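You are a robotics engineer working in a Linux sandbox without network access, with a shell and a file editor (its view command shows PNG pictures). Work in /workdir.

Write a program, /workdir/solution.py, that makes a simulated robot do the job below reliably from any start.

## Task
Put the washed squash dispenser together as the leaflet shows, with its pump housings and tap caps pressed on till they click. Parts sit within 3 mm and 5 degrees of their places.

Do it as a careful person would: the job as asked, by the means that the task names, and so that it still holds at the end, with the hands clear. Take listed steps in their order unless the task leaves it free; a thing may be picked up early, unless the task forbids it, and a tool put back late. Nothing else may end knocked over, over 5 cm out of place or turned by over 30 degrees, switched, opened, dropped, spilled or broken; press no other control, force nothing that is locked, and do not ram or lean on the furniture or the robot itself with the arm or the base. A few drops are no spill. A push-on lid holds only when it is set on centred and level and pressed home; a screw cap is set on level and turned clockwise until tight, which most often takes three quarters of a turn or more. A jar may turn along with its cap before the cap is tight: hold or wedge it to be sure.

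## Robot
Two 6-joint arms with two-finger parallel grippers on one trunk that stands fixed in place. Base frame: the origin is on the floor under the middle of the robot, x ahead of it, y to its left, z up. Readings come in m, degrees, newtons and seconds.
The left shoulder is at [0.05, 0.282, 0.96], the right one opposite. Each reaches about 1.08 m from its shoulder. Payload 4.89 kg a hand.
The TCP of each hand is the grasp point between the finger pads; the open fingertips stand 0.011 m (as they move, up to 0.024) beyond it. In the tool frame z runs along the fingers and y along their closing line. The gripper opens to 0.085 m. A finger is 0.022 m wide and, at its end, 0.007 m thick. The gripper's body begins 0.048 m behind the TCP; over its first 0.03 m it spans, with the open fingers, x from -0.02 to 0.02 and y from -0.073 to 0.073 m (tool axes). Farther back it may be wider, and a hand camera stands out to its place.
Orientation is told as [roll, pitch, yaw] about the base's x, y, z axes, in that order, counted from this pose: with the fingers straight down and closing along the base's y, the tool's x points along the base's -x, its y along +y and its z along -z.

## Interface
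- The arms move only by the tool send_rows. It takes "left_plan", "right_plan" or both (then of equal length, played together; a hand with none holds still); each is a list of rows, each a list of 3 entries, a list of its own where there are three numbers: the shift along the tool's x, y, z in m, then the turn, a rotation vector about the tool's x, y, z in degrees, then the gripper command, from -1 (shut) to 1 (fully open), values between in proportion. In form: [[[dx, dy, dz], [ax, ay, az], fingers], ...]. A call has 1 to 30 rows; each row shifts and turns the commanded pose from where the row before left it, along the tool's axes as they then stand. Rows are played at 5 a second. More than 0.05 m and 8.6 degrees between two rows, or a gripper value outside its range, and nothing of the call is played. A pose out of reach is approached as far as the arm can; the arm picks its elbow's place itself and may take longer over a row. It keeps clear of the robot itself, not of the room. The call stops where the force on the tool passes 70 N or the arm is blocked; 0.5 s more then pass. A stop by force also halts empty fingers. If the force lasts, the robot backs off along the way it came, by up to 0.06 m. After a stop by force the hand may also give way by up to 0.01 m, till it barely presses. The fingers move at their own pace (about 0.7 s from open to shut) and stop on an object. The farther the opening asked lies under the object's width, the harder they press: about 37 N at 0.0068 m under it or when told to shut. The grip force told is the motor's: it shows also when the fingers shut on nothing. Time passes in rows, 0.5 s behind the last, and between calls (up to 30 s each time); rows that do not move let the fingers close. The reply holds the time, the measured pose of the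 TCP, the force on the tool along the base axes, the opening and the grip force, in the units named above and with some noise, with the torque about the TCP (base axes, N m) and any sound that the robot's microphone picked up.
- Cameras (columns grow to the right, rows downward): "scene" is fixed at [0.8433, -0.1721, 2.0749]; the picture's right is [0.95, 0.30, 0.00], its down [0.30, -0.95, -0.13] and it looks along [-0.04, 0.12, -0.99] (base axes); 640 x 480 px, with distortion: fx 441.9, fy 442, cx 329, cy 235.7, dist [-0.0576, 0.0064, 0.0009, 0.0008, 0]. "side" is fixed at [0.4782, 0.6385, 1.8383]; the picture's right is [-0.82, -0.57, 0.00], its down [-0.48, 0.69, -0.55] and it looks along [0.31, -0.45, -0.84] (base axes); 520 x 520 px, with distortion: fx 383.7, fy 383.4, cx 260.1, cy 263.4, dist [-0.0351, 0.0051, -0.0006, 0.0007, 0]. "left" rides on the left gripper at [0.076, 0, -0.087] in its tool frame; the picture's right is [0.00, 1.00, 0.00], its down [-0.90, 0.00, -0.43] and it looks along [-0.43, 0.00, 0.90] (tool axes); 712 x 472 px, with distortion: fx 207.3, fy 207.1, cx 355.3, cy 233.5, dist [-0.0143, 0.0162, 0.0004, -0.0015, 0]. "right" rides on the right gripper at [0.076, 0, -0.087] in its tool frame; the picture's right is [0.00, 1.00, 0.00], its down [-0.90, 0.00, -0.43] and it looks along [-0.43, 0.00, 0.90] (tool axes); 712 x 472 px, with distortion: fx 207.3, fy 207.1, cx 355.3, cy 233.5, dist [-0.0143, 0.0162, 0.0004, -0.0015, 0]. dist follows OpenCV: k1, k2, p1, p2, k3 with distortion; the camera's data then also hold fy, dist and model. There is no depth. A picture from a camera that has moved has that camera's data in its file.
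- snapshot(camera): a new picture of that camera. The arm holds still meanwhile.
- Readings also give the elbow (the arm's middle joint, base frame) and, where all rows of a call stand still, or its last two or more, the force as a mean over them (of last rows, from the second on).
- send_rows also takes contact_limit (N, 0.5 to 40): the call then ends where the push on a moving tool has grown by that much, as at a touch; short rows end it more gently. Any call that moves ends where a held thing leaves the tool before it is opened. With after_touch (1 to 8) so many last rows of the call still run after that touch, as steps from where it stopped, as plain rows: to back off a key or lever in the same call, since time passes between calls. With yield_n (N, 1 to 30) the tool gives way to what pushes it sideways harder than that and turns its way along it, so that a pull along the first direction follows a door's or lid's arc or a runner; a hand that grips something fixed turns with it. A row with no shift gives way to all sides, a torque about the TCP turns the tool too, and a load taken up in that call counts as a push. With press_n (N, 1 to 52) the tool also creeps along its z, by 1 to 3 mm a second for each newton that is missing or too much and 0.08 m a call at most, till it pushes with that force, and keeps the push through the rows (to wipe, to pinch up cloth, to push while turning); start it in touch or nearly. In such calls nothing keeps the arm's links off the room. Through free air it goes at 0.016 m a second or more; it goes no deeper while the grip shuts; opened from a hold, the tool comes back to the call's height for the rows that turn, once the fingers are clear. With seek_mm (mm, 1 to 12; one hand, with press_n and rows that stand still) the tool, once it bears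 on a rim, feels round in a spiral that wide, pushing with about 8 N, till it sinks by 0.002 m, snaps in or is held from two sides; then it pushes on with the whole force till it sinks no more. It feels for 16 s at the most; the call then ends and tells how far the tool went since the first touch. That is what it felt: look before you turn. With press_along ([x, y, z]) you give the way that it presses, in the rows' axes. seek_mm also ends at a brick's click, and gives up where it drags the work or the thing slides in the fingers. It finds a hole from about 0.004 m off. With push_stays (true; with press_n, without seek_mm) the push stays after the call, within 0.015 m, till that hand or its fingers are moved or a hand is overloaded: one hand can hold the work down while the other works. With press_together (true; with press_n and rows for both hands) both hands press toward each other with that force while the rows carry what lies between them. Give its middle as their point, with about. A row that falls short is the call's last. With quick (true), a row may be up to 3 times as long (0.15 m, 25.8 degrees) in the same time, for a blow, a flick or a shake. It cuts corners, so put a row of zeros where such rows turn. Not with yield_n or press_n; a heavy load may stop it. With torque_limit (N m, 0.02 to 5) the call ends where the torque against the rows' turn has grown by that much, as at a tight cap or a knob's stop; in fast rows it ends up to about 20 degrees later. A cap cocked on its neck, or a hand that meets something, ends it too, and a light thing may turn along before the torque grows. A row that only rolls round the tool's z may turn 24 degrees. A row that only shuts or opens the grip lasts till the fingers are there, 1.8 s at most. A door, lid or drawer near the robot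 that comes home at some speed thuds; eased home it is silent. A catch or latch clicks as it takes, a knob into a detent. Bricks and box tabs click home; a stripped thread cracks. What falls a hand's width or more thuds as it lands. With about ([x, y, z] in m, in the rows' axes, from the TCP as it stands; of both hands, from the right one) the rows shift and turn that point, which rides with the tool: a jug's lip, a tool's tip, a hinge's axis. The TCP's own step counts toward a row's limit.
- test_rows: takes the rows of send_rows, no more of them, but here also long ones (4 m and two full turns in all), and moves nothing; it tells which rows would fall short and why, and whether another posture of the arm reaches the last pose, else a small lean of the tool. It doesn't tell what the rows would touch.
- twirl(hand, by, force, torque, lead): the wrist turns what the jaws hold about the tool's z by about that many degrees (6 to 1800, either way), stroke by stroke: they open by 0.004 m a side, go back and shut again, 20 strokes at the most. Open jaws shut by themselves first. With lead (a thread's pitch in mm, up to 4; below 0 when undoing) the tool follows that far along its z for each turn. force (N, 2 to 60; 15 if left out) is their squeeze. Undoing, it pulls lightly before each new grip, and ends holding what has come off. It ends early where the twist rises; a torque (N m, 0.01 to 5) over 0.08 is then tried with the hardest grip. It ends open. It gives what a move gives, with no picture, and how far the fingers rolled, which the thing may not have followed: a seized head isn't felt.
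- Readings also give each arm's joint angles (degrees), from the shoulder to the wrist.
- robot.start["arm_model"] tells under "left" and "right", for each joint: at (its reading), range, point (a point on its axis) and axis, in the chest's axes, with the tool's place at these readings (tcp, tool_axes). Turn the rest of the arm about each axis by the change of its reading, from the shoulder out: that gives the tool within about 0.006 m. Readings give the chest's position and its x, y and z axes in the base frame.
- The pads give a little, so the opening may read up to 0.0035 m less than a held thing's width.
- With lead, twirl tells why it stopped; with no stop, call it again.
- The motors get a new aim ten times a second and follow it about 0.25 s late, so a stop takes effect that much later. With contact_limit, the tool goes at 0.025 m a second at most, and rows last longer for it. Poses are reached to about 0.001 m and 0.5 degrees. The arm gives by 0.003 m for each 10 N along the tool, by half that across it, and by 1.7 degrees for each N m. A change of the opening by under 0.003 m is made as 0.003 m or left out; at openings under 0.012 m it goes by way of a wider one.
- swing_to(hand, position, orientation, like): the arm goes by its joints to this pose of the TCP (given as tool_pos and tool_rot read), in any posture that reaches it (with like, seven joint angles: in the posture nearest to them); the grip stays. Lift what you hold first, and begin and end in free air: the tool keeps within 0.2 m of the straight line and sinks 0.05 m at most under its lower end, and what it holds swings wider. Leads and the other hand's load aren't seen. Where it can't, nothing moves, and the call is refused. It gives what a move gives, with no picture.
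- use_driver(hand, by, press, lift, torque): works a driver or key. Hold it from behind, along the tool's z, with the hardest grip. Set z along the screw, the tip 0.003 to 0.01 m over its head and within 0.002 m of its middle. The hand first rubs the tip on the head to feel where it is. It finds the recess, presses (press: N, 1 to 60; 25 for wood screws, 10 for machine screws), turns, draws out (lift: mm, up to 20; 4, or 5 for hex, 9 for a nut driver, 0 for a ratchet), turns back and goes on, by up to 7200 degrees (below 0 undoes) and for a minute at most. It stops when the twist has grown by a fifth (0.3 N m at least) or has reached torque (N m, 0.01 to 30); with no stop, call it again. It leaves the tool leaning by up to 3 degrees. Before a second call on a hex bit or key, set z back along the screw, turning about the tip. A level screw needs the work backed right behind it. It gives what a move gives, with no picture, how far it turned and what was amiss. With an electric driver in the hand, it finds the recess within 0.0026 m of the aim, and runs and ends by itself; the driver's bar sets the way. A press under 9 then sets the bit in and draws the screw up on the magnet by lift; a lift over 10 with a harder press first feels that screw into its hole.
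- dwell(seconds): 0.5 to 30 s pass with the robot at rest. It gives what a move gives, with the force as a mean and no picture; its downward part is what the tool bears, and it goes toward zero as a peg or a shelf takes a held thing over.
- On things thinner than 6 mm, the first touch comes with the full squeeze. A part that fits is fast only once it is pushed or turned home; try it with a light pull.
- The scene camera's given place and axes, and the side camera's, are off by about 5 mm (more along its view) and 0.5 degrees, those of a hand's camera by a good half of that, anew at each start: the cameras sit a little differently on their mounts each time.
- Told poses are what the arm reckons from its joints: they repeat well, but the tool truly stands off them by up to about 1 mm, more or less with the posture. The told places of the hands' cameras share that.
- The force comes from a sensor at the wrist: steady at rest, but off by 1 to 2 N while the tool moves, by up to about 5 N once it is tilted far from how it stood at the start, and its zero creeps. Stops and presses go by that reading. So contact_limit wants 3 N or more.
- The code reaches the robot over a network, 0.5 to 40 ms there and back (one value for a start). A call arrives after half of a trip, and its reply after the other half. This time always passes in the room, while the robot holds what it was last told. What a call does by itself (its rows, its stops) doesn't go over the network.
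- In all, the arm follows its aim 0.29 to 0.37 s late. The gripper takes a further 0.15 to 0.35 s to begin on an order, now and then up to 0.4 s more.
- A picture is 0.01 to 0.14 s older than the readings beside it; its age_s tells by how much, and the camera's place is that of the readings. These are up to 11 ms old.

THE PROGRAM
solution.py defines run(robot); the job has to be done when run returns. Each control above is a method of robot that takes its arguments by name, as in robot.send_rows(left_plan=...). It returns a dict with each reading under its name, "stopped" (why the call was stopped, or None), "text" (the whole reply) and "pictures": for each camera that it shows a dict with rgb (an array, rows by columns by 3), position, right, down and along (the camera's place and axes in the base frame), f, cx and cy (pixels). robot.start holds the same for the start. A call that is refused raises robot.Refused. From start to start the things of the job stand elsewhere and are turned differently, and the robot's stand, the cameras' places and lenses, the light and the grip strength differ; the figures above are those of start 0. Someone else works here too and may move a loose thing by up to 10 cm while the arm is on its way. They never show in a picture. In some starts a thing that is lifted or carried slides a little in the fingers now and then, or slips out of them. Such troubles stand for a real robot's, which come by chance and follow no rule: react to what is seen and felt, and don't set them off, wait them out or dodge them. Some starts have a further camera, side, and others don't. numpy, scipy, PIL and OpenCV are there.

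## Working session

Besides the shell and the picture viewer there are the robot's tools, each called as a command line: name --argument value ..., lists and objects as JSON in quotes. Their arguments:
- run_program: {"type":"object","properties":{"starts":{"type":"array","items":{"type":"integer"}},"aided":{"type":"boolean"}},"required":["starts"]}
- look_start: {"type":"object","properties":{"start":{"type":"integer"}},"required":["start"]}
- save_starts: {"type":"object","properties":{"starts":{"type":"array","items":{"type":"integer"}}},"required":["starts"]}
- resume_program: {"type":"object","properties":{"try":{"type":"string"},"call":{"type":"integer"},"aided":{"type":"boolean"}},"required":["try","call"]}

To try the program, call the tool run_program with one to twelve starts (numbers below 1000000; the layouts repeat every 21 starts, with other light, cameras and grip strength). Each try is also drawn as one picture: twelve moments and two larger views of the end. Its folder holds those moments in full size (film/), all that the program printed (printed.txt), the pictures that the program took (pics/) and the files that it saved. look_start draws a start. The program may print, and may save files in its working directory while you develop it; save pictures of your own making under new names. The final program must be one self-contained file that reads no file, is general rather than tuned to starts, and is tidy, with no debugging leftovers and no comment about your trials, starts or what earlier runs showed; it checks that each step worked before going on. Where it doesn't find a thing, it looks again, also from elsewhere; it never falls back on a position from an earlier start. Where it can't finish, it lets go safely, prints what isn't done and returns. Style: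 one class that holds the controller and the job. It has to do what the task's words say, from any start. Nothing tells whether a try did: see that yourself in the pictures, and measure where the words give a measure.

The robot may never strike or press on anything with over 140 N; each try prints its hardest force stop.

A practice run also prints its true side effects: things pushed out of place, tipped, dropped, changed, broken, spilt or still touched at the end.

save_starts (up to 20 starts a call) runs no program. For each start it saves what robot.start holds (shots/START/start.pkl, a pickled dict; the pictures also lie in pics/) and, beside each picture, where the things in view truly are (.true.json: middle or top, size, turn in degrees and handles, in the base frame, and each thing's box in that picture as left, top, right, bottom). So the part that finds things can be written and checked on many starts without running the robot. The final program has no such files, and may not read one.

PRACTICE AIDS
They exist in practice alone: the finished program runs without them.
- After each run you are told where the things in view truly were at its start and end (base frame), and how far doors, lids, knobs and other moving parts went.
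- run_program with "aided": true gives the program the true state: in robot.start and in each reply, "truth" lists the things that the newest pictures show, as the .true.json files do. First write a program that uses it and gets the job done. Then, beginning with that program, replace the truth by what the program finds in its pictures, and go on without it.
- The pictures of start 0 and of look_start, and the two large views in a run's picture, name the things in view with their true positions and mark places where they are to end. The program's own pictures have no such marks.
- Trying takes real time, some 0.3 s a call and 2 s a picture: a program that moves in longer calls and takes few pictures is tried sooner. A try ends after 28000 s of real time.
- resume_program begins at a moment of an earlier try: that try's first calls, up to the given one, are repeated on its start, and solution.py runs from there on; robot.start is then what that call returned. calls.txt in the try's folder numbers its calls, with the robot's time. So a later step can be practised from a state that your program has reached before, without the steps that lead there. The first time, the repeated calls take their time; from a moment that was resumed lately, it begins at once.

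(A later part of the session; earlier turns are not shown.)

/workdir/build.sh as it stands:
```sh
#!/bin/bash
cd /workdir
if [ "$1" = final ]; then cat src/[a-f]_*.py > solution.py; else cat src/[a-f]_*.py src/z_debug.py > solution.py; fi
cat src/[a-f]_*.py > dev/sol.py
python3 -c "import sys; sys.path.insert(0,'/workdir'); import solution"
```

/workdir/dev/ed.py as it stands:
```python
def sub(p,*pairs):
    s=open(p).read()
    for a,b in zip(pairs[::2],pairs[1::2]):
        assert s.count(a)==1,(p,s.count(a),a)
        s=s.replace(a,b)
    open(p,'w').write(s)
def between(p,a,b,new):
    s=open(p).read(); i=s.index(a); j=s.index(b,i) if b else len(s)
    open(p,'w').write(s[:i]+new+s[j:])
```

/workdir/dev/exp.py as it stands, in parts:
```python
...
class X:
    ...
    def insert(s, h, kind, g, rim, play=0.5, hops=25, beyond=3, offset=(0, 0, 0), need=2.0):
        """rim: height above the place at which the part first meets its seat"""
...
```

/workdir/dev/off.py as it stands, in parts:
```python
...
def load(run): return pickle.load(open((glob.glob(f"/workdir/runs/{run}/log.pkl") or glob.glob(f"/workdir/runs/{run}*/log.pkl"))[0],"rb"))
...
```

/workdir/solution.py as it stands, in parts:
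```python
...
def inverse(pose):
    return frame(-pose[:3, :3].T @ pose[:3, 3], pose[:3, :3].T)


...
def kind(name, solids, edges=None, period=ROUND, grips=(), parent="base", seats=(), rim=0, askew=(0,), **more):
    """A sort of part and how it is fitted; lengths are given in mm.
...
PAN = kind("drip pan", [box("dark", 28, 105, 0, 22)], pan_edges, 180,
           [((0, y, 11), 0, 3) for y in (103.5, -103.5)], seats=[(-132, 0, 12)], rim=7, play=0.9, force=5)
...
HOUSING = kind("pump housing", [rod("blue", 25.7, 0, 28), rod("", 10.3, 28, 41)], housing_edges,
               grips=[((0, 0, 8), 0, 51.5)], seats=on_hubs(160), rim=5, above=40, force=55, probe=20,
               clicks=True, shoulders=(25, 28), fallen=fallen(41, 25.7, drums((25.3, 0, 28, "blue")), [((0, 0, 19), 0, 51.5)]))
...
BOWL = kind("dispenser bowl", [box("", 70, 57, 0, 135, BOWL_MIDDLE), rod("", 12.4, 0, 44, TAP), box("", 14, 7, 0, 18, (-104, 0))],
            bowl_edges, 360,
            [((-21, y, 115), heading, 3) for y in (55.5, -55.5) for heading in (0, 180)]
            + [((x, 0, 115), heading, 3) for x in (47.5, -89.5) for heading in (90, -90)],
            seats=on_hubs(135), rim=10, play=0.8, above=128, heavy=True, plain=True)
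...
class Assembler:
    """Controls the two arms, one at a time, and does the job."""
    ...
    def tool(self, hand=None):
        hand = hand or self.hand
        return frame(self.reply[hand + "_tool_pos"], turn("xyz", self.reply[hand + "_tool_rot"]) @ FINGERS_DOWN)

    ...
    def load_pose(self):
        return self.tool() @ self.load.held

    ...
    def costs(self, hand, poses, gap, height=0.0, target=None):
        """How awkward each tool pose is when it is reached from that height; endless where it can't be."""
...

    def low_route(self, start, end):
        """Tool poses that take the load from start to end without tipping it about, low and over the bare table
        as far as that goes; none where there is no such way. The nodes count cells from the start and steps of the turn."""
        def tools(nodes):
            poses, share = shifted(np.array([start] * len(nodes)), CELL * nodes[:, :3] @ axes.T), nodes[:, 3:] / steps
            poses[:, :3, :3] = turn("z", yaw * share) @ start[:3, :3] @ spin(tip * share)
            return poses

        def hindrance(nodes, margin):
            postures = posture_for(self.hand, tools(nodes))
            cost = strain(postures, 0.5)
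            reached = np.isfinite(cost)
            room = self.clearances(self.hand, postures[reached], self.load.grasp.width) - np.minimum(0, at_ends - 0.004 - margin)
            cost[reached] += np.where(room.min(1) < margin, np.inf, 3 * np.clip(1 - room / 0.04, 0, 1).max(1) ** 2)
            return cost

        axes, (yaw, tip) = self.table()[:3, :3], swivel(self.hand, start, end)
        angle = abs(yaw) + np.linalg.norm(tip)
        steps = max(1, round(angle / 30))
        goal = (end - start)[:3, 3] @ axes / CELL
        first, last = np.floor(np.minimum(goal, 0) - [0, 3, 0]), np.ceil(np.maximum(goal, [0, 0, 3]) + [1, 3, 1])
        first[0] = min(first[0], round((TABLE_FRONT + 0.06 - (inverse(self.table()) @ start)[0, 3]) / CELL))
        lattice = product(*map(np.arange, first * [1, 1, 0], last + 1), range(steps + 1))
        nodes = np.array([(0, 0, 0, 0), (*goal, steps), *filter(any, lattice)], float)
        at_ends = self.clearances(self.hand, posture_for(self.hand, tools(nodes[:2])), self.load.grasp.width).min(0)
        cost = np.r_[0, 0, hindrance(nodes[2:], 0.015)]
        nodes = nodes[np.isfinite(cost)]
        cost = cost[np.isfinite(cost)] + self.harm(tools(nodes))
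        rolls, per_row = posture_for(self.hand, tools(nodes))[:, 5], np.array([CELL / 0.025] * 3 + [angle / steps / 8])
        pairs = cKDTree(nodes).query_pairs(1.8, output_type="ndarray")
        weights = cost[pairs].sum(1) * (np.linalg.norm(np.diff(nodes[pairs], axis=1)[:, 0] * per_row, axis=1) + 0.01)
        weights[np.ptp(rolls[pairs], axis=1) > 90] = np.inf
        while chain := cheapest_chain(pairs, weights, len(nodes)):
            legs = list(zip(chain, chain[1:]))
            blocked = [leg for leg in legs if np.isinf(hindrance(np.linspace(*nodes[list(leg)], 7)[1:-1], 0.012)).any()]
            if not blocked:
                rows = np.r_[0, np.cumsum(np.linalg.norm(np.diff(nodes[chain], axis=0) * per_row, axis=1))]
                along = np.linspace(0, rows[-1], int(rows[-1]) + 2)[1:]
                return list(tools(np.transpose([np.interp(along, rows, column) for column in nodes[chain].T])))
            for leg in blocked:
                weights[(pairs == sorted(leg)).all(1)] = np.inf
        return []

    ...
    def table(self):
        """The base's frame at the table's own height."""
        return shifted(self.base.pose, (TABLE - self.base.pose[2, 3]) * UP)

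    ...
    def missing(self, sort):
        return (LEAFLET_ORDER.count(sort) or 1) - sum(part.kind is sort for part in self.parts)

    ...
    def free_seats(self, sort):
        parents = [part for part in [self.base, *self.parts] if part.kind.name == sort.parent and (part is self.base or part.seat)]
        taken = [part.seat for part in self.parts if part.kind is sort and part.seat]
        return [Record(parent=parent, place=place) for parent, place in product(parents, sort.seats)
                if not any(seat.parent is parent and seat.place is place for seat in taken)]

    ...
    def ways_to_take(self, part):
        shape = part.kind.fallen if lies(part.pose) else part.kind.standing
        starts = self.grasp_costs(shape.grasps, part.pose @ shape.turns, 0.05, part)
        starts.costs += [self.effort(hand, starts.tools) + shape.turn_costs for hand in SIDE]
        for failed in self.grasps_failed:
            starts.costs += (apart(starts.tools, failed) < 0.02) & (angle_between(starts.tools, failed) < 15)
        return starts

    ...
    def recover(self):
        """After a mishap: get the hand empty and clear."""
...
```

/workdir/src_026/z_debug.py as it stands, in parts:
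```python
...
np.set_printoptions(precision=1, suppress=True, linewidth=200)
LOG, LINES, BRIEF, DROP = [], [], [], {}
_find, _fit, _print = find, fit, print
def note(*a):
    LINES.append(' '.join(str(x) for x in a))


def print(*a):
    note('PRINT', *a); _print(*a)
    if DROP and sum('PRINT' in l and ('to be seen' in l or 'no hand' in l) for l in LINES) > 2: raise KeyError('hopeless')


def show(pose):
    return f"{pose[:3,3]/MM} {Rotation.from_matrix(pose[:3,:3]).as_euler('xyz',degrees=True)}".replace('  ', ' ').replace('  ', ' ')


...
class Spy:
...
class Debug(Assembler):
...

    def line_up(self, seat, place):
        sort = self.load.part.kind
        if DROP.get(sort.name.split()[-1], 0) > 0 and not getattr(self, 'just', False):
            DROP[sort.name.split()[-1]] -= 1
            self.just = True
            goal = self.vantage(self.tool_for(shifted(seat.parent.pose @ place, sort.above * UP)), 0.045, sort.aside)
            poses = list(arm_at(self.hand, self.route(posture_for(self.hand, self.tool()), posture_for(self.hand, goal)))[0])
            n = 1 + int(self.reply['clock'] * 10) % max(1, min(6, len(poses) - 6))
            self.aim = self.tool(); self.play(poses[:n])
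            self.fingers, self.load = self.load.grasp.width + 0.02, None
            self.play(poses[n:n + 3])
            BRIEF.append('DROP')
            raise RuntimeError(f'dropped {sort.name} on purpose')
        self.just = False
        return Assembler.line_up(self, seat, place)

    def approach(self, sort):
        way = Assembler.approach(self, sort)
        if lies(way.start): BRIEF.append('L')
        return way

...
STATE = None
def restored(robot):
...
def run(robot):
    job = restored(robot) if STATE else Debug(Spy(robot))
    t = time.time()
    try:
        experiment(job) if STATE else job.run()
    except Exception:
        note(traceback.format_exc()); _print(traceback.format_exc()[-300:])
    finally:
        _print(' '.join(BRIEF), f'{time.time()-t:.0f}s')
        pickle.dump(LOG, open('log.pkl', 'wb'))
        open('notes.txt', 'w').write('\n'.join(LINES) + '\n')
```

```bash
cd /workdir && python3 - <<'E'
import sys; sys.path.insert(0,'dev')
from ed import *
p='src/z_debug.py'
between(p,"    def line_up(self, seat, place):","    def approach(self, sort):",'''    def low_route(self, start, end):
        t = time.time()
        self.planned = Assembler.low_route(self, start, end)
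        note(f'   route {len(self.planned)} rows {time.time()-t:.1f}s')
        return self.planned

    def play(self, poses, **options):
        if poses is getattr(self, 'planned', None) and not getattr(self, 'just', False) and RNG.random() < DROP.get(self.load.part.kind.name.split()[-1], DROP.get('all', 0)):
            n, sort, self.just = RNG.integers(max(1, len(poses) - 2)), self.load.part.kind, True
            Assembler.play(self, poses[:n])
            note('   DROP', sort.name, n, 'of', len(poses), show(inverse(self.table()) @ self.load_pose()), 'look', len(LOG))
            self.fingers, self.load = self.load.grasp.width + 0.02, None
            Assembler.play(self, poses[n:n + 5] or [self.aim])
            BRIEF.append('D')
            raise RuntimeError(f'dropped {sort.name} on purpose')
        try:
            return Assembler.play(self, poses, **options)
        except RuntimeError as e:
            if 'slipped' in str(e) and self.carried: note('   SLIP', show(inverse(self.table()) @ self.tool()), 'look', len(LOG), traceback.extract_stack()[-2].name, traceback.extract_stack()[-3].name); BRIEF.append('S')
            raise

    carried = True

    def install(self, sort):
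        self.just = False
        TROUBLE.clear()
        try:
            Assembler.install(self, sort)
        except KeyError:
            BRIEF.append('HOPELESS-' + sort.name.split()[-1]); note('HOPELESS', sort.name, 'look', len(LOG))
            if sort in (PAN, HOUSING, BOWL): raise
            self.recover()
            seat = self.free_seats(sort)[0]
            loose = [p for p in self.parts if p.kind is sort and not p.seat]
            if not self.missing(sort): self.parts = [p for p in self.parts if p is not min(loose, key=lambda p: self.ways_to_take(p).costs.min() * -1)]
            self.parts.append(Record(kind=sort, pose=seat.parent.pose @ seat.place, seat=seat))

''')
sub(p,"""    if DROP and sum('PRINT' in l and ('to be seen' in l or 'no hand' in l) for l in LINES) > 2: raise KeyError('hopeless')""",
"""    TROUBLE.append(str(a))
    if DROP and sum('to be seen' in l or 'no hand' in l for l in TROUBLE) > 0: TROUBLE.clear(); raise KeyError('hopeless')""",
"LOG, LINES, BRIEF, DROP = [], [], [], {}","LOG, LINES, BRIEF, DROP, TROUBLE = [], [], [], {}, []",
"    job = restored(robot) if STATE else Debug(Spy(robot))","    global RNG\n    RNG = np.random.default_rng(int(np.asarray(robot.start['pictures']['scene']['rgb']).sum()) if 'scene' in robot.start.get('pictures', {}) else 0)\n    job = restored(robot) if STATE else Debug(Spy(robot))",
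"note('PRINT', *a); _print(*a)","note('PRINT', *a)\n    if 'on purpose' not in str(a): _print(*a)")
E
./build.sh && echo "DROP.update(all=0.55, pan=0.3, housing=0.4, bowl=0.3)" >> solution.py && python3 -c "import solution"
```

```text
(no output)
```

run_program --starts '[21,22,23,25,26,28,30,31,35,36,39,40]' --aided true

```text
start 21: the program ran to its end; ended at 2241 s after 1138 calls; force stops 0; side effects: none; picture: runs/027_start21/film.png
truly, at the start (base frame, m): drip pan middle [0.697, 0.001, 0.751], turned -89.0 degrees; drip grid middle [0.697, 0.286, 0.755], turned -88.0 degrees; bowl seal middle [0.74, 0.447, 0.745], turned 0.0 degrees; pump bush middle [0.749, -0.093, 0.747], turned -74.0 degrees; impeller middle [0.78, -0.327, 0.746], turned -125.0 degrees; spray tube middle [0.69, -0.357, 0.777], turned -67.0 degrees; dispenser bowl middle [0.983, 0.233, 0.808], turned -81.0 degrees; tap piston middle [0.655, -0.233, 0.762], turned -1.0 degrees; bowl lid middle [0.95, 0.413, 0.755], turned -146.0 degrees; bowl seal middle [0.784, 0.336, 0.745], turned 158.0 degrees; pump bush middle [0.779, -0.394, 0.747], turned -89.0 degrees; impeller middle [0.79, -0.464, 0.746], turned 54.0 degrees; spray tube middle [0.71, -0.403, 0.777], turned -67.0 degrees; dispenser bowl middle [0.951, -0.269, 0.808], turned -81.0 degrees; tap piston middle [0.709, -0.463, 0.762], turned -37.0 degrees; bowl lid middle [0.986, -0.453, 0.755], turned -76.0 degrees
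truly, at the end (base frame, m): drip pan middle [0.818, 0.0, 0.763], turned -90.0 degrees; drip grid middle [0.818, 0.0, 0.771], turned 90.0 degrees; bowl seal middle [0.951, -0.064, 0.88], turned -15.0 degrees; pump bush middle [0.95, 0.062, 0.912], turned 84.0 degrees; impeller middle [0.95, -0.063, 0.911], turned -95.0 degrees; spray tube middle [0.95, 0.063, 0.958], turned -76.0 degrees; dispenser bowl middle [0.907, 0.063, 0.942], turned -90.0 degrees; tap piston middle [0.824, 0.063, 0.909], turned 89.0 degrees; bowl lid middle [0.932, 0.063, 1.018], turned -90.0 degrees; bowl seal middle [0.951, 0.062, 0.88], turned 128.0 degrees; pump bush middle [0.95, -0.063, 0.912], turned -18.0 degrees; impeller middle [0.95, 0.062, 0.911], turned -133.0 degrees; spray tube middle [0.95, -0.063, 0.958], turned -48.0 degrees; dispenser bowl middle [0.906, -0.063, 0.942], turned -91.0 degrees; bowl lid middle [0.93, -0.063, 1.018], turned -90.0 degrees; pump housing middle [0.95, 0.063, 0.92], turned -89.0 degrees
trying again: the tap piston slipped out of the fingers
pan D grid2 seal D seal D bush L D L bush impe impe D hous D hous D tube L tube bowl bowl D pist L D L S L pist cap cap lid lid 2361s

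start 22: the program ran to its end; ended at 2367 s after 1204 calls; force stops 0; side effects: none; picture: runs/027_start22/film.png
truly, at the start (base frame, m): drip pan middle [0.673, -0.039, 0.751], turned -90.0 degrees; drip grid middle [0.641, 0.301, 0.755], turned -88.0 degrees; bowl seal middle [0.778, 0.461, 0.745], turned -85.0 degrees; pump bush middle [0.639, -0.183, 0.747], turned 30.0 degrees; impeller middle [0.862, -0.373, 0.746], turned -60.0 degrees; spray tube middle [0.664, -0.334, 0.777], turned -113.0 degrees; dispenser bowl middle [0.879, 0.233, 0.808], turned -85.0 degrees; tap piston middle [0.725, -0.261, 0.762], turned -66.0 degrees; bowl lid middle [0.983, 0.433, 0.755], turned 35.0 degrees; bowl seal middle [0.67, 0.526, 0.745], turned -129.0 degrees; pump bush middle [0.62, -0.222, 0.747], turned 120.0 degrees; impeller middle [0.775, -0.33, 0.746], turned -154.0 degrees; spray tube middle [0.645, -0.381, 0.777], turned -113.0 degrees; dispenser bowl middle [1.044, -0.243, 0.808], turned 93.0 degrees; tap piston middle [0.658, -0.248, 0.762], turned 110.0 degrees; bowl lid middle [0.909, -0.522, 0.755], turned -169.0 degrees
truly, at the end (base frame, m): drip pan middle [0.768, 0.0, 0.763], turned -90.0 degrees; drip grid middle [0.768, 0.0, 0.771], turned 89.0 degrees; bowl seal middle [0.901, 0.062, 0.88], turned -108.0 degrees; pump bush middle [0.9, -0.063, 0.912], turned -161.0 degrees; impeller middle [0.901, 0.063, 0.911], turned 70.0 degrees; spray tube middle [0.9, -0.063, 0.958], turned -92.0 degrees; dispenser bowl middle [0.857, 0.063, 0.942], turned -91.0 degrees; tap piston middle [0.774, 0.064, 0.909], turned -43.0 degrees; bowl lid middle [0.881, 0.063, 1.018], turned -91.0 degrees; bowl seal middle [0.901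, -0.063, 0.88], turned -166.0 degrees; pump bush middle [0.9, 0.062, 0.912], turned -106.0 degrees; impeller middle [0.9, -0.064, 0.911], turned -135.0 degrees; spray tube middle [0.9, 0.063, 0.958], turned -83.0 degrees; dispenser bowl middle [0.856, -0.063, 0.942], turned -90.0 degrees; tap piston middle [0.773, -0.064, 0.909], turned 121.0 degrees; bowl lid middle [0.88, -0.064, 1.018], turned -90.0 degrees
trying again: the bowl seal is not between the fingers
trying again: the bowl seal slipped out of the fingers
trying again: the bowl seal slipped out of the fingers
pan D grid D seal D S S seal D bush D bush impe D impe D hous L hous tube tube bowl bowl D pist L D L pist cap cap D lid D lid 2515s

start 23: the program ran to its end; ended at 2364 s after 1177 calls; force stops 0; side effects: none; picture: runs/027_start23/film.png
truly, at the start (base frame, m): drip pan middle [0.653, 0.129, 0.751], turned -101.0 degrees; drip grid middle [0.637, 0.401, 0.755], turned -90.0 degrees; bowl seal middle [0.712, 0.566, 0.745], turned -83.0 degrees; pump bush middle [0.771, -0.339, 0.747], turned -86.0 degrees; impeller middle [0.631, -0.074, 0.746], turned 30.0 degrees; spray tube middle [0.633, -0.267, 0.777], turned -94.0 degrees; dispenser bowl middle [0.916, 0.359, 0.808], turned -68.0 degrees; tap piston middle [0.683, -0.223, 0.762], turned 164.0 degrees; bowl lid middle [0.856, 0.549, 0.755], turned 92.0 degrees; bowl seal middle [0.721, 0.426, 0.745], turned -74.0 degrees; pump bush middle [0.69, -0.055, 0.747], turned 119.0 degrees; impeller middle [0.736, -0.124, 0.746], turned 40.0 degrees; spray tube middle [0.63, -0.317, 0.777], turned -94.0 degrees; dispenser bowl middle [0.885, -0.12, 0.808], turned -91.0 degrees; tap piston middle [0.871, -0.215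, 0.762], turned -105.0 degrees; bowl lid middle [0.909, -0.331, 0.755], turned -21.0 degrees
truly, at the end (base frame, m): drip pan middle [0.768, 0.101, 0.763], turned -90.0 degrees; drip grid middle [0.768, 0.1, 0.771], turned 90.0 degrees; bowl seal middle [0.901, 0.037, 0.88], turned -159.0 degrees; impeller middle [0.9, 0.037, 0.911], turned 52.0 degrees; spray tube middle [0.9, 0.037, 0.958], turned -41.0 degrees; dispenser bowl middle [0.854, 0.164, 0.942], turned -90.0 degrees; tap piston middle [0.772, 0.164, 0.909], turned -178.0 degrees; bowl lid middle [0.878, 0.164, 1.018], turned 90.0 degrees; bowl seal middle [0.9, 0.163, 0.88], turned -95.0 degrees; pump bush middle [0.806, -0.02, 0.882], turned 131.0 degrees; impeller middle [0.9, 0.164, 0.911], turned -8.0 degrees; spray tube middle [0.9, 0.163, 0.958], turned -54.0 degrees; dispenser bowl middle [0.856, 0.037, 0.942], turned -90.0 degrees; tap piston middle [0.774, 0.037, 0.909], turned -85.0 degrees; bowl lid middle [0.878, 0.005, 1.025], turned -104.0 degrees; pump housing middle [0.9, 0.163, 0.92], turned -77.0 degrees
trying again: the bowl seal is not between the fingers
trying again: a pump bush is not to be seen
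trying again: the dispenser bowl slipped out of the fingers
trying again: a tap cap is not to be seen
trying again: a bowl lid is not to be seen
D pan D grid seal D seal D HOPELESS-bush D bush D impe D impe hous hous D tube tube bowl D S bowl pist pist cap D HOPELESS-cap D lid D HOPELESS-lid 2472s

start 25: the program ran to its end; ended at 2017 s after 978 calls; force stops 0; side effects: none; picture: runs/027_start25/film.png
truly, at the start (base frame, m): drip pan middle [0.667, -0.008, 0.751], turned -86.0 degrees; drip grid middle [0.643, 0.322, 0.755], turned 98.0 degrees; bowl seal middle [0.699, 0.485, 0.745], turned 154.0 degrees; pump bush middle [0.612, -0.199, 0.747], turned 33.0 degrees; impeller middle [0.738, -0.27, 0.746], turned -83.0 degrees; spray tube middle [0.669, -0.394, 0.777], turned -85.0 degrees; dispenser bowl middle [0.936, 0.272, 0.808], turned -99.0 degrees; tap piston middle [0.979, -0.43, 0.762], turned -172.0 degrees; bowl lid middle [0.896, 0.448, 0.755], turned -170.0 degrees; bowl seal middle [0.774, 0.304, 0.745], turned -95.0 degrees; pump bush middle [0.618, -0.351, 0.747], turned 76.0 degrees; impeller middle [0.728, -0.341, 0.746], turned -89.0 degrees; spray tube middle [0.673, -0.444, 0.777], turned -85.0 degrees; dispenser bowl middle [0.913, -0.275, 0.808], turned 67.0 degrees; tap piston middle [0.776, -0.4, 0.762], turned -174.0 degrees; bowl lid middle [0.833, -0.485, 0.755], turned 93.0 degrees
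truly, at the end (base frame, m): drip pan middle [0.768, 0.0, 0.763], turned -90.0 degrees; drip grid middle [0.768, 0.0, 0.771], turned -90.0 degrees; bowl seal middle [0.9, -0.064, 0.88], turned -79.0 degrees; impeller middle [0.899, 0.063, 0.911], turned 95.0 degrees; spray tube middle [0.669, -0.394, 0.777], turned -85.0 degrees; dispenser bowl middle [0.936, 0.272, 0.808], turned -99.0 degrees; tap piston middle [0.979, -0.43, 0.762], turned -172.0 degrees; bowl lid middle [0.896, 0.448, 0.755], turned -170.0 degrees; bowl seal middle [0.9, 0.063, 0.88], turned -124.0 degrees; impeller middle [0.9, -0.063, 0.911], turned -69.0 degrees; spray tube middle [0.673, -0.444, 0.777], turned -85.0 degrees; dispenser bowl middle [0.917, -0.277, 0.808], turned 66.0 degrees; tap piston middle [0.776, -0.4, 0.762], turned -174.0 degrees; bowl lid middle [0.833, -0.485, 0.755], turned 93.0 degrees; pump housing middle [0.9, 0.063, 0.92], turned 135.0 degrees; tap cap middle [0.647, 0.147, 0.756], turned -52.0 degrees
trying again: the impeller isn't where it was
trying again: the pump housing isn't where it was
trying again: the pump housing isn't where it was
trying again: the pump housing isn't where it was
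trying again: the pump housing isn't where it was
trying again: the pump housing isn't where it was
trying again: the pump housing isn't where it was
trying again: the pump housing isn't where it was
trying again: the pump housing isn't where it was
trying again: the pump housing isn't where it was
trying again: the pump housing isn't where it was
trying again: the pump housing isn't where it was
trying again: the pump housing isn't where it was
stopped: the pump housing couldn't be fitted; not done: pump housing, spray tube, spray tube, dispenser bowl, dispenser bowl, tap piston, tap piston, tap cap, tap cap, bowl lid, bowl lid
pan grid D seal D seal bush bush D impe impe D hous 2184s

start 26: the program ran to its end; ended at 2504 s after 1289 calls; force stops 0; side effects: sd button0 on the floor; picture: runs/027_start26/film.png
truly, at the start (base frame, m): drip pan middle [0.64, -0.088, 0.751], turned -90.0 degrees; drip grid middle [0.635, 0.366, 0.755], turned -94.0 degrees; bowl seal middle [0.769, 0.308, 0.745], turned 135.0 degrees; pump bush middle [0.791, -0.459, 0.747], turned -74.0 degrees; impeller middle [0.775, -0.372, 0.746], turned -114.0 degrees; spray tube middle [0.64, -0.459, 0.777], turned -88.0 degrees; dispenser bowl middle [0.887, 0.168, 0.808], turned -88.0 degrees; tap piston middle [0.7, -0.377, 0.762], turned 146.0 degrees; bowl lid middle [0.925, 0.395, 0.755], turned 55.0 degrees; bowl seal middle [0.776, 0.418, 0.745], turned -91.0 degrees; pump bush middle [0.767, -0.621, 0.747], turned 141.0 degrees; impeller middle [0.716, -0.48, 0.746], turned 100.0 degrees; spray tube middle [0.642, -0.509, 0.777], turned -88.0 degrees; dispenser bowl middle [0.919, -0.277, 0.808], turned -91.0 degrees; tap piston middle [1.083,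 -0.342, 0.762], turned -142.0 degrees; bowl lid middle [0.914, -0.488, 0.755], turned 84.0 degrees
truly, at the end (base frame, m): drip pan middle [0.768, -0.051, 0.763], turned -90.0 degrees; drip grid middle [0.768, -0.05, 0.771], turned 90.0 degrees; bowl seal middle [0.9, 0.013, 0.88], turned 109.0 degrees; impeller middle [0.9, -0.114, 0.911], turned -79.0 degrees; spray tube middle [0.9, -0.113, 0.958], turned -58.0 degrees; dispenser bowl middle [0.855, 0.013, 0.942], turned -90.0 degrees; tap piston middle [0.773, 0.012, 0.909], turned -114.0 degrees; bowl lid middle [0.88, 0.013, 1.018], turned -89.0 degrees; bowl seal middle [0.901, -0.113, 0.88], turned -124.0 degrees; impeller middle [0.9, 0.013, 0.911], turned 108.0 degrees; spray tube middle [0.9, 0.013, 0.958], turned 107.0 degrees; dispenser bowl middle [0.856, -0.113, 0.942], turned -90.0 degrees; tap piston middle [0.773, -0.113, 0.909], turned -133.0 degrees; bowl lid middle [0.88, -0.114, 1.018], turned 90.0 degrees; pump housing middle [0.9, 0.013, 0.92], turned 150.0 degrees; tap cap middle [-0.113, 0.29, 0.017], turned -64.0 degrees
trying again: the drip grid is not between the fingers
trying again: the tap piston isn't where it was
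trying again: the tap piston isn't where it was
trying again: a tap cap is not to be seen
pan grid D seal seal D bush L D bush impe D impe hous hous tube D L tube bowl bowl D pist L D L pist D HOPELESS-cap D L cap D lid D lid 2650s

start 28: the program ran to its end; ended at 2701 s after 1341 calls; force stops 0; side effects: none; picture: runs/027_start28/film.png
truly, at the start (base frame, m): drip pan middle [0.636, 0.003, 0.751], turned -91.0 degrees; drip grid middle [0.637, 0.325, 0.755], turned -87.0 degrees; bowl seal middle [0.799, 0.487, 0.745], turned 171.0 degrees; pump bush middle [0.619, -0.175, 0.747], turned 80.0 degrees; impeller middle [0.692, -0.215, 0.746], turned -52.0 degrees; spray tube middle [0.67, -0.411, 0.777], turned -100.0 degrees; dispenser bowl middle [0.94, 0.245, 0.808], turned -93.0 degrees; tap piston middle [0.598, -0.339, 0.762], turned 144.0 degrees; bowl lid middle [0.967, 0.443, 0.755], turned 125.0 degrees; bowl seal middle [0.731, 0.381, 0.745], turned -12.0 degrees; pump bush middle [0.762, -0.361, 0.747], turned -31.0 degrees; impeller middle [0.775, -0.436, 0.746], turned 4.0 degrees; spray tube middle [0.661, -0.46, 0.777], turned -100.0 degrees; dispenser bowl middle [0.897, -0.251, 0.808], turned -88.0 degrees; tap piston middle [0.757, -0.488, 0.762], turned -49.0 degrees; bowl lid middle [0.891, -0.425, 0.755], turned -165.0 degrees
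truly, at the end (base frame, m): drip pan middle [0.768, 0.0, 0.763], turned -91.0 degrees; drip grid middle [0.768, 0.0, 0.771], turned 90.0 degrees; bowl seal middle [0.901, -0.063, 0.88], turned 122.0 degrees; pump bush middle [0.9, 0.063, 0.912], turned -56.0 degrees; impeller middle [0.9, -0.063, 0.911], turned -35.0 degrees; spray tube middle [0.9, 0.063, 0.958], turned -40.0 degrees; dispenser bowl middle [0.855, 0.063, 0.942], turned -90.0 degrees; tap piston middle [0.772, 0.062, 0.909], turned -85.0 degrees; bowl lid middle [0.881, 0.064, 1.018], turned 90.0 degrees; bowl seal middle [0.901, 0.062, 0.88], turned -19.0 degrees; impeller middle [0.899, 0.063, 0.911], turned 63.0 degrees; spray tube middle [0.9, -0.063, 0.958], turned -70.0 degrees; dispenser bowl middle [0.856, -0.064, 0.942], turned -90.0 degrees; tap piston middle [0.773, -0.064, 0.909], turned -19.0 degrees; bowl lid middle [0.88, -0.064, 1.018], turned -90.0 degrees; pump housing middle [0.9, 0.063, 0.92], turned -115.0 degrees
trying again: the tap piston isn't where it was
trying again: the tap piston isn't where it was
D pan grid D seal D seal D bush L bush D impe impe hous D hous D tube L D L tube bowl bowl D pist L D L pist cap D L cap D lid D lid 2869s

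start 30: the program ran to its end; ended at 862 s after 328 calls; force stops 0; side effects: none; picture: runs/027_start30/film.png
truly, at the start (base frame, m): drip pan middle [0.66, 0.045, 0.751], turned -99.0 degrees; drip grid middle [0.624, 0.307, 0.755], turned 81.0 degrees; bowl seal middle [0.844, 0.496, 0.745], turned -161.0 degrees; pump bush middle [0.618, -0.093, 0.747], turned 56.0 degrees; impeller middle [0.676, -0.139, 0.746], turned 102.0 degrees; spray tube middle [0.628, -0.387, 0.777], turned -84.0 degrees; dispenser bowl middle [0.892, 0.23, 0.808], turned -97.0 degrees; tap piston middle [0.721, -0.559, 0.762], turned 96.0 degrees; bowl lid middle [0.933, 0.386, 0.755], turned -89.0 degrees; bowl seal middle [0.75, 0.442, 0.745], turned -119.0 degrees; pump bush middle [0.657, -0.308, 0.747], turned 116.0 degrees; impeller middle [0.723, -0.469, 0.746], turned 47.0 degrees; spray tube middle [0.633, -0.436, 0.777], turned -84.0 degrees; dispenser bowl middle [0.864, -0.22, 0.808], turned -84.0 degrees; tap piston middle [0.666, -0.269, 0.762], turned -123.0 degrees; bowl lid middle [0.943, -0.433, 0.755], turned -108.0 degrees
truly, at the end (base frame, m): drip pan middle [0.768, 0.0, 0.763], turned -90.0 degrees; drip grid middle [0.664, 0.019, 0.758], turned -88.0 degrees; bowl seal middle [0.844, 0.496, 0.745], turned -161.0 degrees; pump bush middle [0.618, -0.093, 0.747], turned 56.0 degrees; impeller middle [0.676, -0.139, 0.746], turned 102.0 degrees; spray tube middle [0.628, -0.387, 0.777], turned -84.0 degrees; dispenser bowl middle [0.892, 0.23, 0.808], turned -97.0 degrees; tap piston middle [0.721, -0.559, 0.762], turned 96.0 degrees; bowl lid middle [0.933, 0.386, 0.755], turned -89.0 degrees; bowl seal middle [0.75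, 0.442, 0.745], turned -119.0 degrees; pump bush middle [0.657, -0.308, 0.747], turned 116.0 degrees; impeller middle [0.723, -0.469, 0.746], turned 47.0 degrees; spray tube middle [0.633, -0.436, 0.777], turned -84.0 degrees; dispenser bowl middle [0.864, -0.22, 0.808], turned -84.0 degrees; tap piston middle [0.666, -0.269, 0.762], turned -123.0 degrees; bowl lid middle [0.943, -0.433, 0.755], turned -108.0 degrees
trying again: the drip grid isn't where it was
trying again: the drip grid is not between the fingers
trying again: the drip grid isn't where it was
trying again: something is in the way to the drip grid
trying again: the drip grid isn't where it was
trying again: the drip grid isn't where it was
trying again: the drip grid isn't where it was
trying again: something is in the way to the drip grid
trying again: the drip grid isn't where it was
trying again: the drip grid is not between the fingers
trying again: the drip grid isn't where it was
stopped: the drip grid couldn't be fitted; not done: drip grid, bowl seal, bowl seal, pump bush, pump bush, impeller, impeller, pump housing, pump housing, spray tube, spray tube, dispenser bowl, dispenser bowl, tap piston, tap piston, tap cap, tap cap, bowl lid, bowl lid
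pan D 791s

start 31: the program ran to its end; ended at 4043 s after 2035 calls; force stops 1, the hardest at 83 N; side effects: sd lid1 is still touched; picture: runs/027_start31/film.png
truly, at the start (base frame, m): drip pan middle [0.665, -0.018, 0.751], turned -90.0 degrees; drip grid middle [0.658, 0.305, 0.755], turned -90.0 degrees; bowl seal middle [0.731, 0.479, 0.745], turned 141.0 degrees; pump bush middle [0.841, -0.452, 0.747], turned -61.0 degrees; impeller middle [0.667, -0.203, 0.746], turned -107.0 degrees; spray tube middle [0.653, -0.375, 0.777], turned -87.0 degrees; dispenser bowl middle [0.943, 0.257, 0.808], turned -96.0 degrees; tap piston middle [0.63, -0.479, 0.762], turned -145.0 degrees; bowl lid middle [0.939, 0.437, 0.755], turned -173.0 degrees; bowl seal middle [0.786, 0.281, 0.745], turned -180.0 degrees; pump bush middle [0.781, -0.533, 0.747], turned 164.0 degrees; impeller middle [0.72, -0.386, 0.746], turned -107.0 degrees; spray tube middle [0.656, -0.425, 0.777], turned -87.0 degrees; dispenser bowl middle [0.884, -0.255, 0.808], turned -93.0 degrees; tap piston middle [0.702, -0.451, 0.762], turned 77.0 degrees; bowl lid middle [0.977, -0.458, 0.755], turned 66.0 degrees
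truly, at the end (base frame, m): drip pan middle [0.769, -0.001, 0.763], turned -90.0 degrees; drip grid middle [0.768, 0.0, 0.771], turned -90.0 degrees; bowl seal middle [0.973, -0.125, 0.768], turned -145.0 degrees; pump bush middle [0.9, -0.063, 0.912], turned -35.0 degrees; impeller middle [0.9, 0.063, 0.911], turned -86.0 degrees; spray tube middle [0.9, -0.063, 0.958], turned -63.0 degrees; dispenser bowl middle [0.856, 0.063, 0.942], turned -90.0 degrees; tap piston middle [0.779, -0.062, 0.909], turned -116.0 degrees; bowl lid middle [0.875, 0.069, 1.025], turned -90.0 degrees; bowl seal middle [0.9, 0.063, 0.88], turned 166.0 degrees; pump bush middle [0.9, 0.063, 0.912], turned -136.0 degrees; impeller middle [0.9, -0.063, 0.911], turned -37.0 degrees; spray tube middle [0.766, 0.062, 0.806], turned -36.0 degrees; dispenser bowl middle [0.862, -0.063, 0.942], turned -91.0 degrees; tap piston middle [0.774, 0.064, 0.909], turned 41.0 degrees; bowl lid middle [0.416, -0.301, 0.995], turned 90.0 degrees
trying again: the drip grid isn't where it was
trying again: the drip grid isn't where it was
trying again: the drip grid isn't where it was
trying again: something is in the way to the drip grid
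trying again: the drip grid isn't where it was
trying again: the drip grid doesn't go in
trying again: the bowl seal slipped out of the fingers
trying again: a bowl seal is not to be seen
trying again: the pump bush is not between the fingers
trying again: the spray tube slipped out of the fingers
trying again: a spray tube is not to be seen
trying again: the dispenser bowl doesn't go in
trying again: the dispenser bowl slipped out of the fingers
trying again: the dispenser bowl doesn't go in
trying again: the dispenser bowl doesn't go in
trying again: the tap piston slipped out of the fingers
trying again: no hand gets the tap cap to its place
trying again: there is no clear way for the arm
trying again: the bowl lid slipped out of the fingers
stopped: row 26 steps farther than a row can; nothing moved; not done: bowl lid
pan D grid grid grid2 seal D S HOPELESS-seal bush bush impe impe hous hous tube D HOPELESS-tube D bowl12! bowl12! bowl bowl12! bowl12! bowl12! bowl12! bowl12! bowl D pist L S L L D L pist D cap cap L D HOPELESS-cap D lid S D 4323s

start 35: the program ran to its end; ended at 4024 s after 2427 calls; force stops 0; side effects: sd button1 on the floor; picture: runs/027_start35/film.png
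truly, at the start (base frame, m): drip pan middle [0.569, -0.352, 0.751], turned -143.0 degrees; drip grid middle [0.765, -0.13, 0.755], turned -132.0 degrees; bowl seal middle [1.001, -0.1, 0.745], turned 95.0 degrees; pump bush middle [0.395, -0.533, 0.747], turned 175.0 degrees; impeller middle [0.321, -0.564, 0.746], turned -3.0 degrees; spray tube middle [0.292, -0.681, 0.777], turned -124.0 degrees; dispenser bowl middle [0.925, -0.39, 0.808], turned -132.0 degrees; tap piston middle [0.237, -0.651, 0.762], turned 113.0 degrees; bowl lid middle [1.058, -0.264, 0.755], turned 11.0 degrees; bowl seal middle [0.91, -0.169, 0.745], turned -165.0 degrees; pump bush middle [0.333, -0.818, 0.747], turned -9.0 degrees; impeller middle [0.355, -0.75, 0.746], turned 47.0 degrees; spray tube middle [0.265, -0.723, 0.777], turned -124.0 degrees; dispenser bowl middle [0.579, -0.688, 0.808], turned -136.0 degrees; tap piston middle [0.411, -0.572, 0.762], turned 94.0 degrees; bowl lid middle [0.464, -0.797, 0.755], turned -129.0 degrees
truly, at the end (base frame, m): drip pan middle [0.649, -0.437, 0.763], turned -135.0 degrees; drip grid middle [0.649, -0.437, 0.771], turned -135.0 degrees; bowl seal middle [0.697, -0.575, 0.88], turned 75.0 degrees; pump bush middle [0.697, -0.575, 0.912], turned 150.0 degrees; impeller middle [0.648, -0.572, 0.881], turned 7.0 degrees; spray tube middle [0.697, -0.575, 0.959], turned -77.0 degrees; dispenser bowl middle [0.755, -0.453, 0.942], turned -135.0 degrees; tap piston middle [0.697, -0.394, 0.909], turned -126.0 degrees; bowl lid middle [0.494, -0.772, 0.755], turned -166.0 degrees; bowl seal middle [0.787, -0.486, 0.88], turned 170.0 degrees; impeller middle [0.697, -0.575, 0.911], turned 44.0 degrees; spray tube middle [0.778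, -0.448, 0.946], turned -95.0 degrees; dispenser bowl middle [0.676, -0.542, 0.953], turned -135.0 degrees; tap piston middle [0.626, -0.469, 0.781], turned -28.0 degrees; bowl lid middle [0.774, -0.47, 1.018], turned -135.0 degrees; pump housing middle [0.783, -0.47, 0.915], turned 55.0 degrees
trying again: the pump bush is not between the fingers
trying again: a impeller is not to be seen
the dispenser bowl was felt to go home and lies nowhere else
trying again: the tap piston slipped out of the fingers
trying again: the tap cap doesn't go in
trying again: the tap cap slipped out of the fingers
trying again: a tap cap is not to be seen
trying again: no hand gets the tap cap to its place
trying again: the bowl lid slipped out of the fingers
trying again: the bowl lid doesn't go in
trying again: the bowl lid doesn't go in
trying again: the bowl lid slipped out of the fingers
trying again: the bowl lid doesn't go in
trying again: the bowl lid doesn't go in
trying again: the bowl lid doesn't go in
trying again: the bowl lid doesn't go in
trying again: the bowl lid doesn't go in
trying again: the bowl lid doesn't go in
trying again: the bowl lid doesn't go in
trying again: the bowl lid doesn't go in
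trying again: no hand gets the bowl lid to its place
pan grid seal seal bush D L bush D HOPELESS-impeller D impe hous hous D tube tube bowl bowl10 ? ? pist D L L S L pist D cap cap S HOPELESS-cap HOPELESS-cap D S lid12! lid12! lid12! lid12! S lid12! lid12! lid4 lid11 lid0! lid0! D lid0! lid0! lid0! lid12! lid0! lid0! lid12! lid12! lid12! lid12! lid0! lid0! HOPELESS-lid 5936s

start 36: the program ran to its end; ended at 2049 s after 1065 calls; force stops 0; side effects: none; picture: runs/027_start36/film.png
truly, at the start (base frame, m): drip pan middle [0.663, 0.003, 0.751], turned 96.0 degrees; drip grid middle [0.631, 0.333, 0.755], turned -87.0 degrees; bowl seal middle [0.738, 0.516, 0.745], turned -130.0 degrees; pump bush middle [0.742, -0.257, 0.747], turned -100.0 degrees; impeller middle [0.822, -0.412, 0.746], turned 96.0 degrees; spray tube middle [0.668, -0.388, 0.777], turned -96.0 degrees; dispenser bowl middle [0.906, 0.228, 0.808], turned -95.0 degrees; tap piston middle [0.596, -0.035, 0.762], turned 106.0 degrees; bowl lid middle [0.97, 0.408, 0.755], turned -166.0 degrees; bowl seal middle [0.786, 0.356, 0.745], turned 59.0 degrees; pump bush middle [0.697, -0.135, 0.747], turned 170.0 degrees; impeller middle [0.817, -0.294, 0.746], turned -114.0 degrees; spray tube middle [0.663, -0.438, 0.777], turned -96.0 degrees; dispenser bowl middle [0.971, -0.228, 0.808], turned -90.0 degrees; tap piston middle [0.695, -0.319, 0.762], turned -33.0 degrees; bowl lid middle [1.049, -0.423, 0.755], turned -62.0 degrees
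truly, at the end (base frame, m): drip pan middle [0.768, 0.0, 0.763], turned 90.0 degrees; drip grid middle [0.768, -0.001, 0.771], turned 90.0 degrees; bowl seal middle [0.9, 0.063, 0.88], turned -168.0 degrees; pump bush middle [0.867, -0.193, 0.746], turned -167.0 degrees; impeller middle [0.815, -0.144, 0.757], turned -173.0 degrees; spray tube middle [0.668, -0.388, 0.777], turned -96.0 degrees; dispenser bowl middle [0.906, 0.228, 0.808], turned -95.0 degrees; tap piston middle [0.596, -0.035, 0.762], turned 106.0 degrees; bowl lid middle [0.97, 0.408, 0.755], turned -166.0 degrees; bowl seal middle [0.886, -0.068, 0.908], turned 22.0 degrees; pump bush middle [0.9, -0.063, 0.912], turned -156.0 degrees; impeller middle [0.899, -0.064, 0.921], turned -93.0 degrees; spray tube middle [0.663, -0.438, 0.777], turned -96.0 degrees; dispenser bowl middle [0.971, -0.228, 0.808], turned -90.0 degrees; tap piston middle [0.695, -0.319, 0.762], turned -33.0 degrees; bowl lid middle [1.049, -0.423, 0.755], turned -62.0 degrees
the bowl seal was felt to go home and lies nowhere else
trying again: the pump bush isn't where it was
trying again: the pump bush isn't where it was
trying again: no hand gets the pump bush to its place
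trying again: a impeller is not to be seen
trying again: no hand gets the impeller to its place
trying again: a pump housing is not to be seen
olution.py", line 1568, in print
    if DROP and sum('to be seen' in l or 'no hand' in l for l in TROUBLE) > 0: TROUBLE.clear(); raise KeyError('hopeless')
                                                                                                ^^^^^^^^^^^^^^^^^^^^^^^^^^
KeyError: 'hopeless'

D pan grid2 D seal D seal ? ? D bush bush HOPELESS-bush impe2 ? ? HOPELESS-impeller D HOPELESS-impeller D hous D HOPELESS-housing 2349s

start 39: the program ran to its end; ended at 1392 s after 693 calls; force stops 0; side effects: none; picture: runs/027_start39/film.png
truly, at the start (base frame, m): drip pan middle [0.658, -0.067, 0.751], turned -76.0 degrees; drip grid middle [0.633, 0.242, 0.755], turned -91.0 degrees; bowl seal middle [0.758, 0.461, 0.745], turned -6.0 degrees; pump bush middle [0.713, -0.217, 0.747], turned -9.0 degrees; impeller middle [0.737, -0.32, 0.746], turned -124.0 degrees; spray tube middle [0.643, -0.454, 0.777], turned -78.0 degrees; dispenser bowl middle [0.926, 0.179, 0.808], turned -97.0 degrees; tap piston middle [0.715, -0.436, 0.762], turned 107.0 degrees; bowl lid middle [0.892, 0.374, 0.755], turned -16.0 degrees; bowl seal middle [0.764, 0.351, 0.745], turned 179.0 degrees; pump bush middle [0.637, -0.388, 0.747], turned -40.0 degrees; impeller middle [0.636, -0.281, 0.746], turned -131.0 degrees; spray tube middle [0.654, -0.503, 0.777], turned -78.0 degrees; dispenser bowl middle [0.972, -0.302, 0.808], turned -70.0 degrees; tap piston middle [0.73, -0.401, 0.762], turned -165.0 degrees; bowl lid middle [0.932, -0.494, 0.755], turned -115.0 degrees
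truly, at the end (base frame, m): drip pan middle [0.768, -0.05, 0.763], turned -90.0 degrees; drip grid middle [0.767, -0.051, 0.771], turned 90.0 degrees; bowl seal middle [0.9, -0.113, 0.88], turned -48.0 degrees; pump bush middle [0.9, -0.113, 0.912], turned 45.0 degrees; impeller middle [0.901, -0.114, 0.911], turned 8.0 degrees; spray tube middle [0.643, -0.454, 0.777], turned -78.0 degrees; dispenser bowl middle [0.926, 0.179, 0.808], turned -97.0 degrees; tap piston middle [0.715, -0.436, 0.762], turned 107.0 degrees; bowl lid middle [0.892, 0.374, 0.755], turned -16.0 degrees; bowl seal middle [0.848, 0.054, 0.884], turned 156.0 degrees; pump bush middle [0.9, 0.013, 0.912], turned -11.0 degrees; impeller middle [0.899, 0.013, 0.911], turned -122.0 degrees; spray tube middle [0.654, -0.503, 0.777], turned -78.0 degrees; dispenser bowl middle [0.972, -0.302, 0.808], turned -70.0 degrees; tap piston middle [0.73, -0.401, 0.762], turned -165.0 degrees; bowl lid middle [0.932, -0.494, 0.755], turned -115.0 degrees
trying again: a bowl seal is not to be seen
trying again: the bowl seal is not between the fingers
trying again: a pump housing is not to be seen
olution.py", line 1568, in print
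    if DROP and sum('to be seen' in l or 'no hand' in l for l in TROUBLE) > 0: TROUBLE.clear(); raise KeyError('hopeless')
                                                                                                ^^^^^^^^^^^^^^^^^^^^^^^^^^
KeyError: 'hopeless'

pan D grid D HOPELESS-seal seal D bush bush D impe D impe D HOPELESS-housing 1650s

start 40: the program ran to its end; ended at 2019 s after 990 calls; force stops 0; side effects: none; picture: runs/027_start40/film.png
truly, at the start (base frame, m): drip pan middle [0.671, 0.046, 0.751], turned -97.0 degrees; drip grid middle [0.628, 0.414, 0.755], turned 91.0 degrees; bowl seal middle [0.823, 0.447, 0.745], turned -95.0 degrees; pump bush middle [0.61, -0.246, 0.747], turned 43.0 degrees; impeller middle [0.687, -0.165, 0.746], turned -40.0 degrees; spray tube middle [0.673, -0.374, 0.777], turned -90.0 degrees; dispenser bowl middle [0.956, 0.289, 0.808], turned -89.0 degrees; tap piston middle [0.696, -0.09, 0.762], turned -20.0 degrees; bowl lid middle [0.983, 0.502, 0.755], turned 36.0 degrees; bowl seal middle [0.807, 0.352, 0.745], turned -179.0 degrees; pump bush middle [0.596, 0.034, 0.747], turned 135.0 degrees; impeller middle [0.662, -0.294, 0.746], turned -74.0 degrees; spray tube middle [0.673, -0.424, 0.777], turned -90.0 degrees; dispenser bowl middle [0.992, -0.192, 0.808], turned -104.0 degrees; tap piston middle [0.786, -0.301, 0.762], turned 81.0 degrees; bowl lid middle [0.938, -0.412, 0.755], turned -44.0 degrees
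truly, at the end (base frame, m): drip pan middle [0.768, 0.05, 0.763], turned -90.0 degrees; drip grid middle [0.768, 0.046, 0.781], turned -91.0 degrees; bowl seal middle [0.9, -0.013, 0.88], turned -115.0 degrees; impeller middle [0.9, -0.013, 0.911], turned -29.0 degrees; spray tube middle [0.861, -0.028, 0.881], turned -124.0 degrees; dispenser bowl middle [0.872, 0.33, 0.797], turned -120.0 degrees; tap piston middle [0.696, -0.09, 0.762], turned -20.0 degrees; bowl lid middle [0.983, 0.502, 0.755], turned 36.0 degrees; bowl seal middle [0.9, 0.113, 0.88], turned 139.0 degrees; pump bush middle [0.9, -0.013, 0.912], turned 136.0 degrees; impeller middle [0.9, 0.113, 0.911], turned -44.0 degrees; spray tube middle [0.9, -0.013, 0.958], turned -59.0 degrees; dispenser bowl middle [0.85, -0.206, 0.808], turned -120.0 degrees; tap piston middle [0.786, -0.301, 0.762], turned 81.0 degrees; bowl lid middle [0.938, -0.412, 0.755], turned -44.0 degrees; pump housing middle [0.9, 0.113, 0.92], turned -90.0 degrees
the drip grid was felt to go home and lies nowhere else
trying again: a spray tube is not to be seen
trying again: the dispenser bowl doesn't go in
trying again: a dispenser bowl is not to be seen
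olution.py", line 1568, in print
    if DROP and sum('to be seen' in l or 'no hand' in l for l in TROUBLE) > 0: TROUBLE.clear(); raise KeyError('hopeless')
                                                                                                ^^^^^^^^^^^^^^^^^^^^^^^^^^
KeyError: 'hopeless'

pan D grid ? ? D seal D seal bush bush impe impe hous D hous D HOPELESS-tube tube bowl12! bowl12! D HOPELESS-bowl 2272s
```

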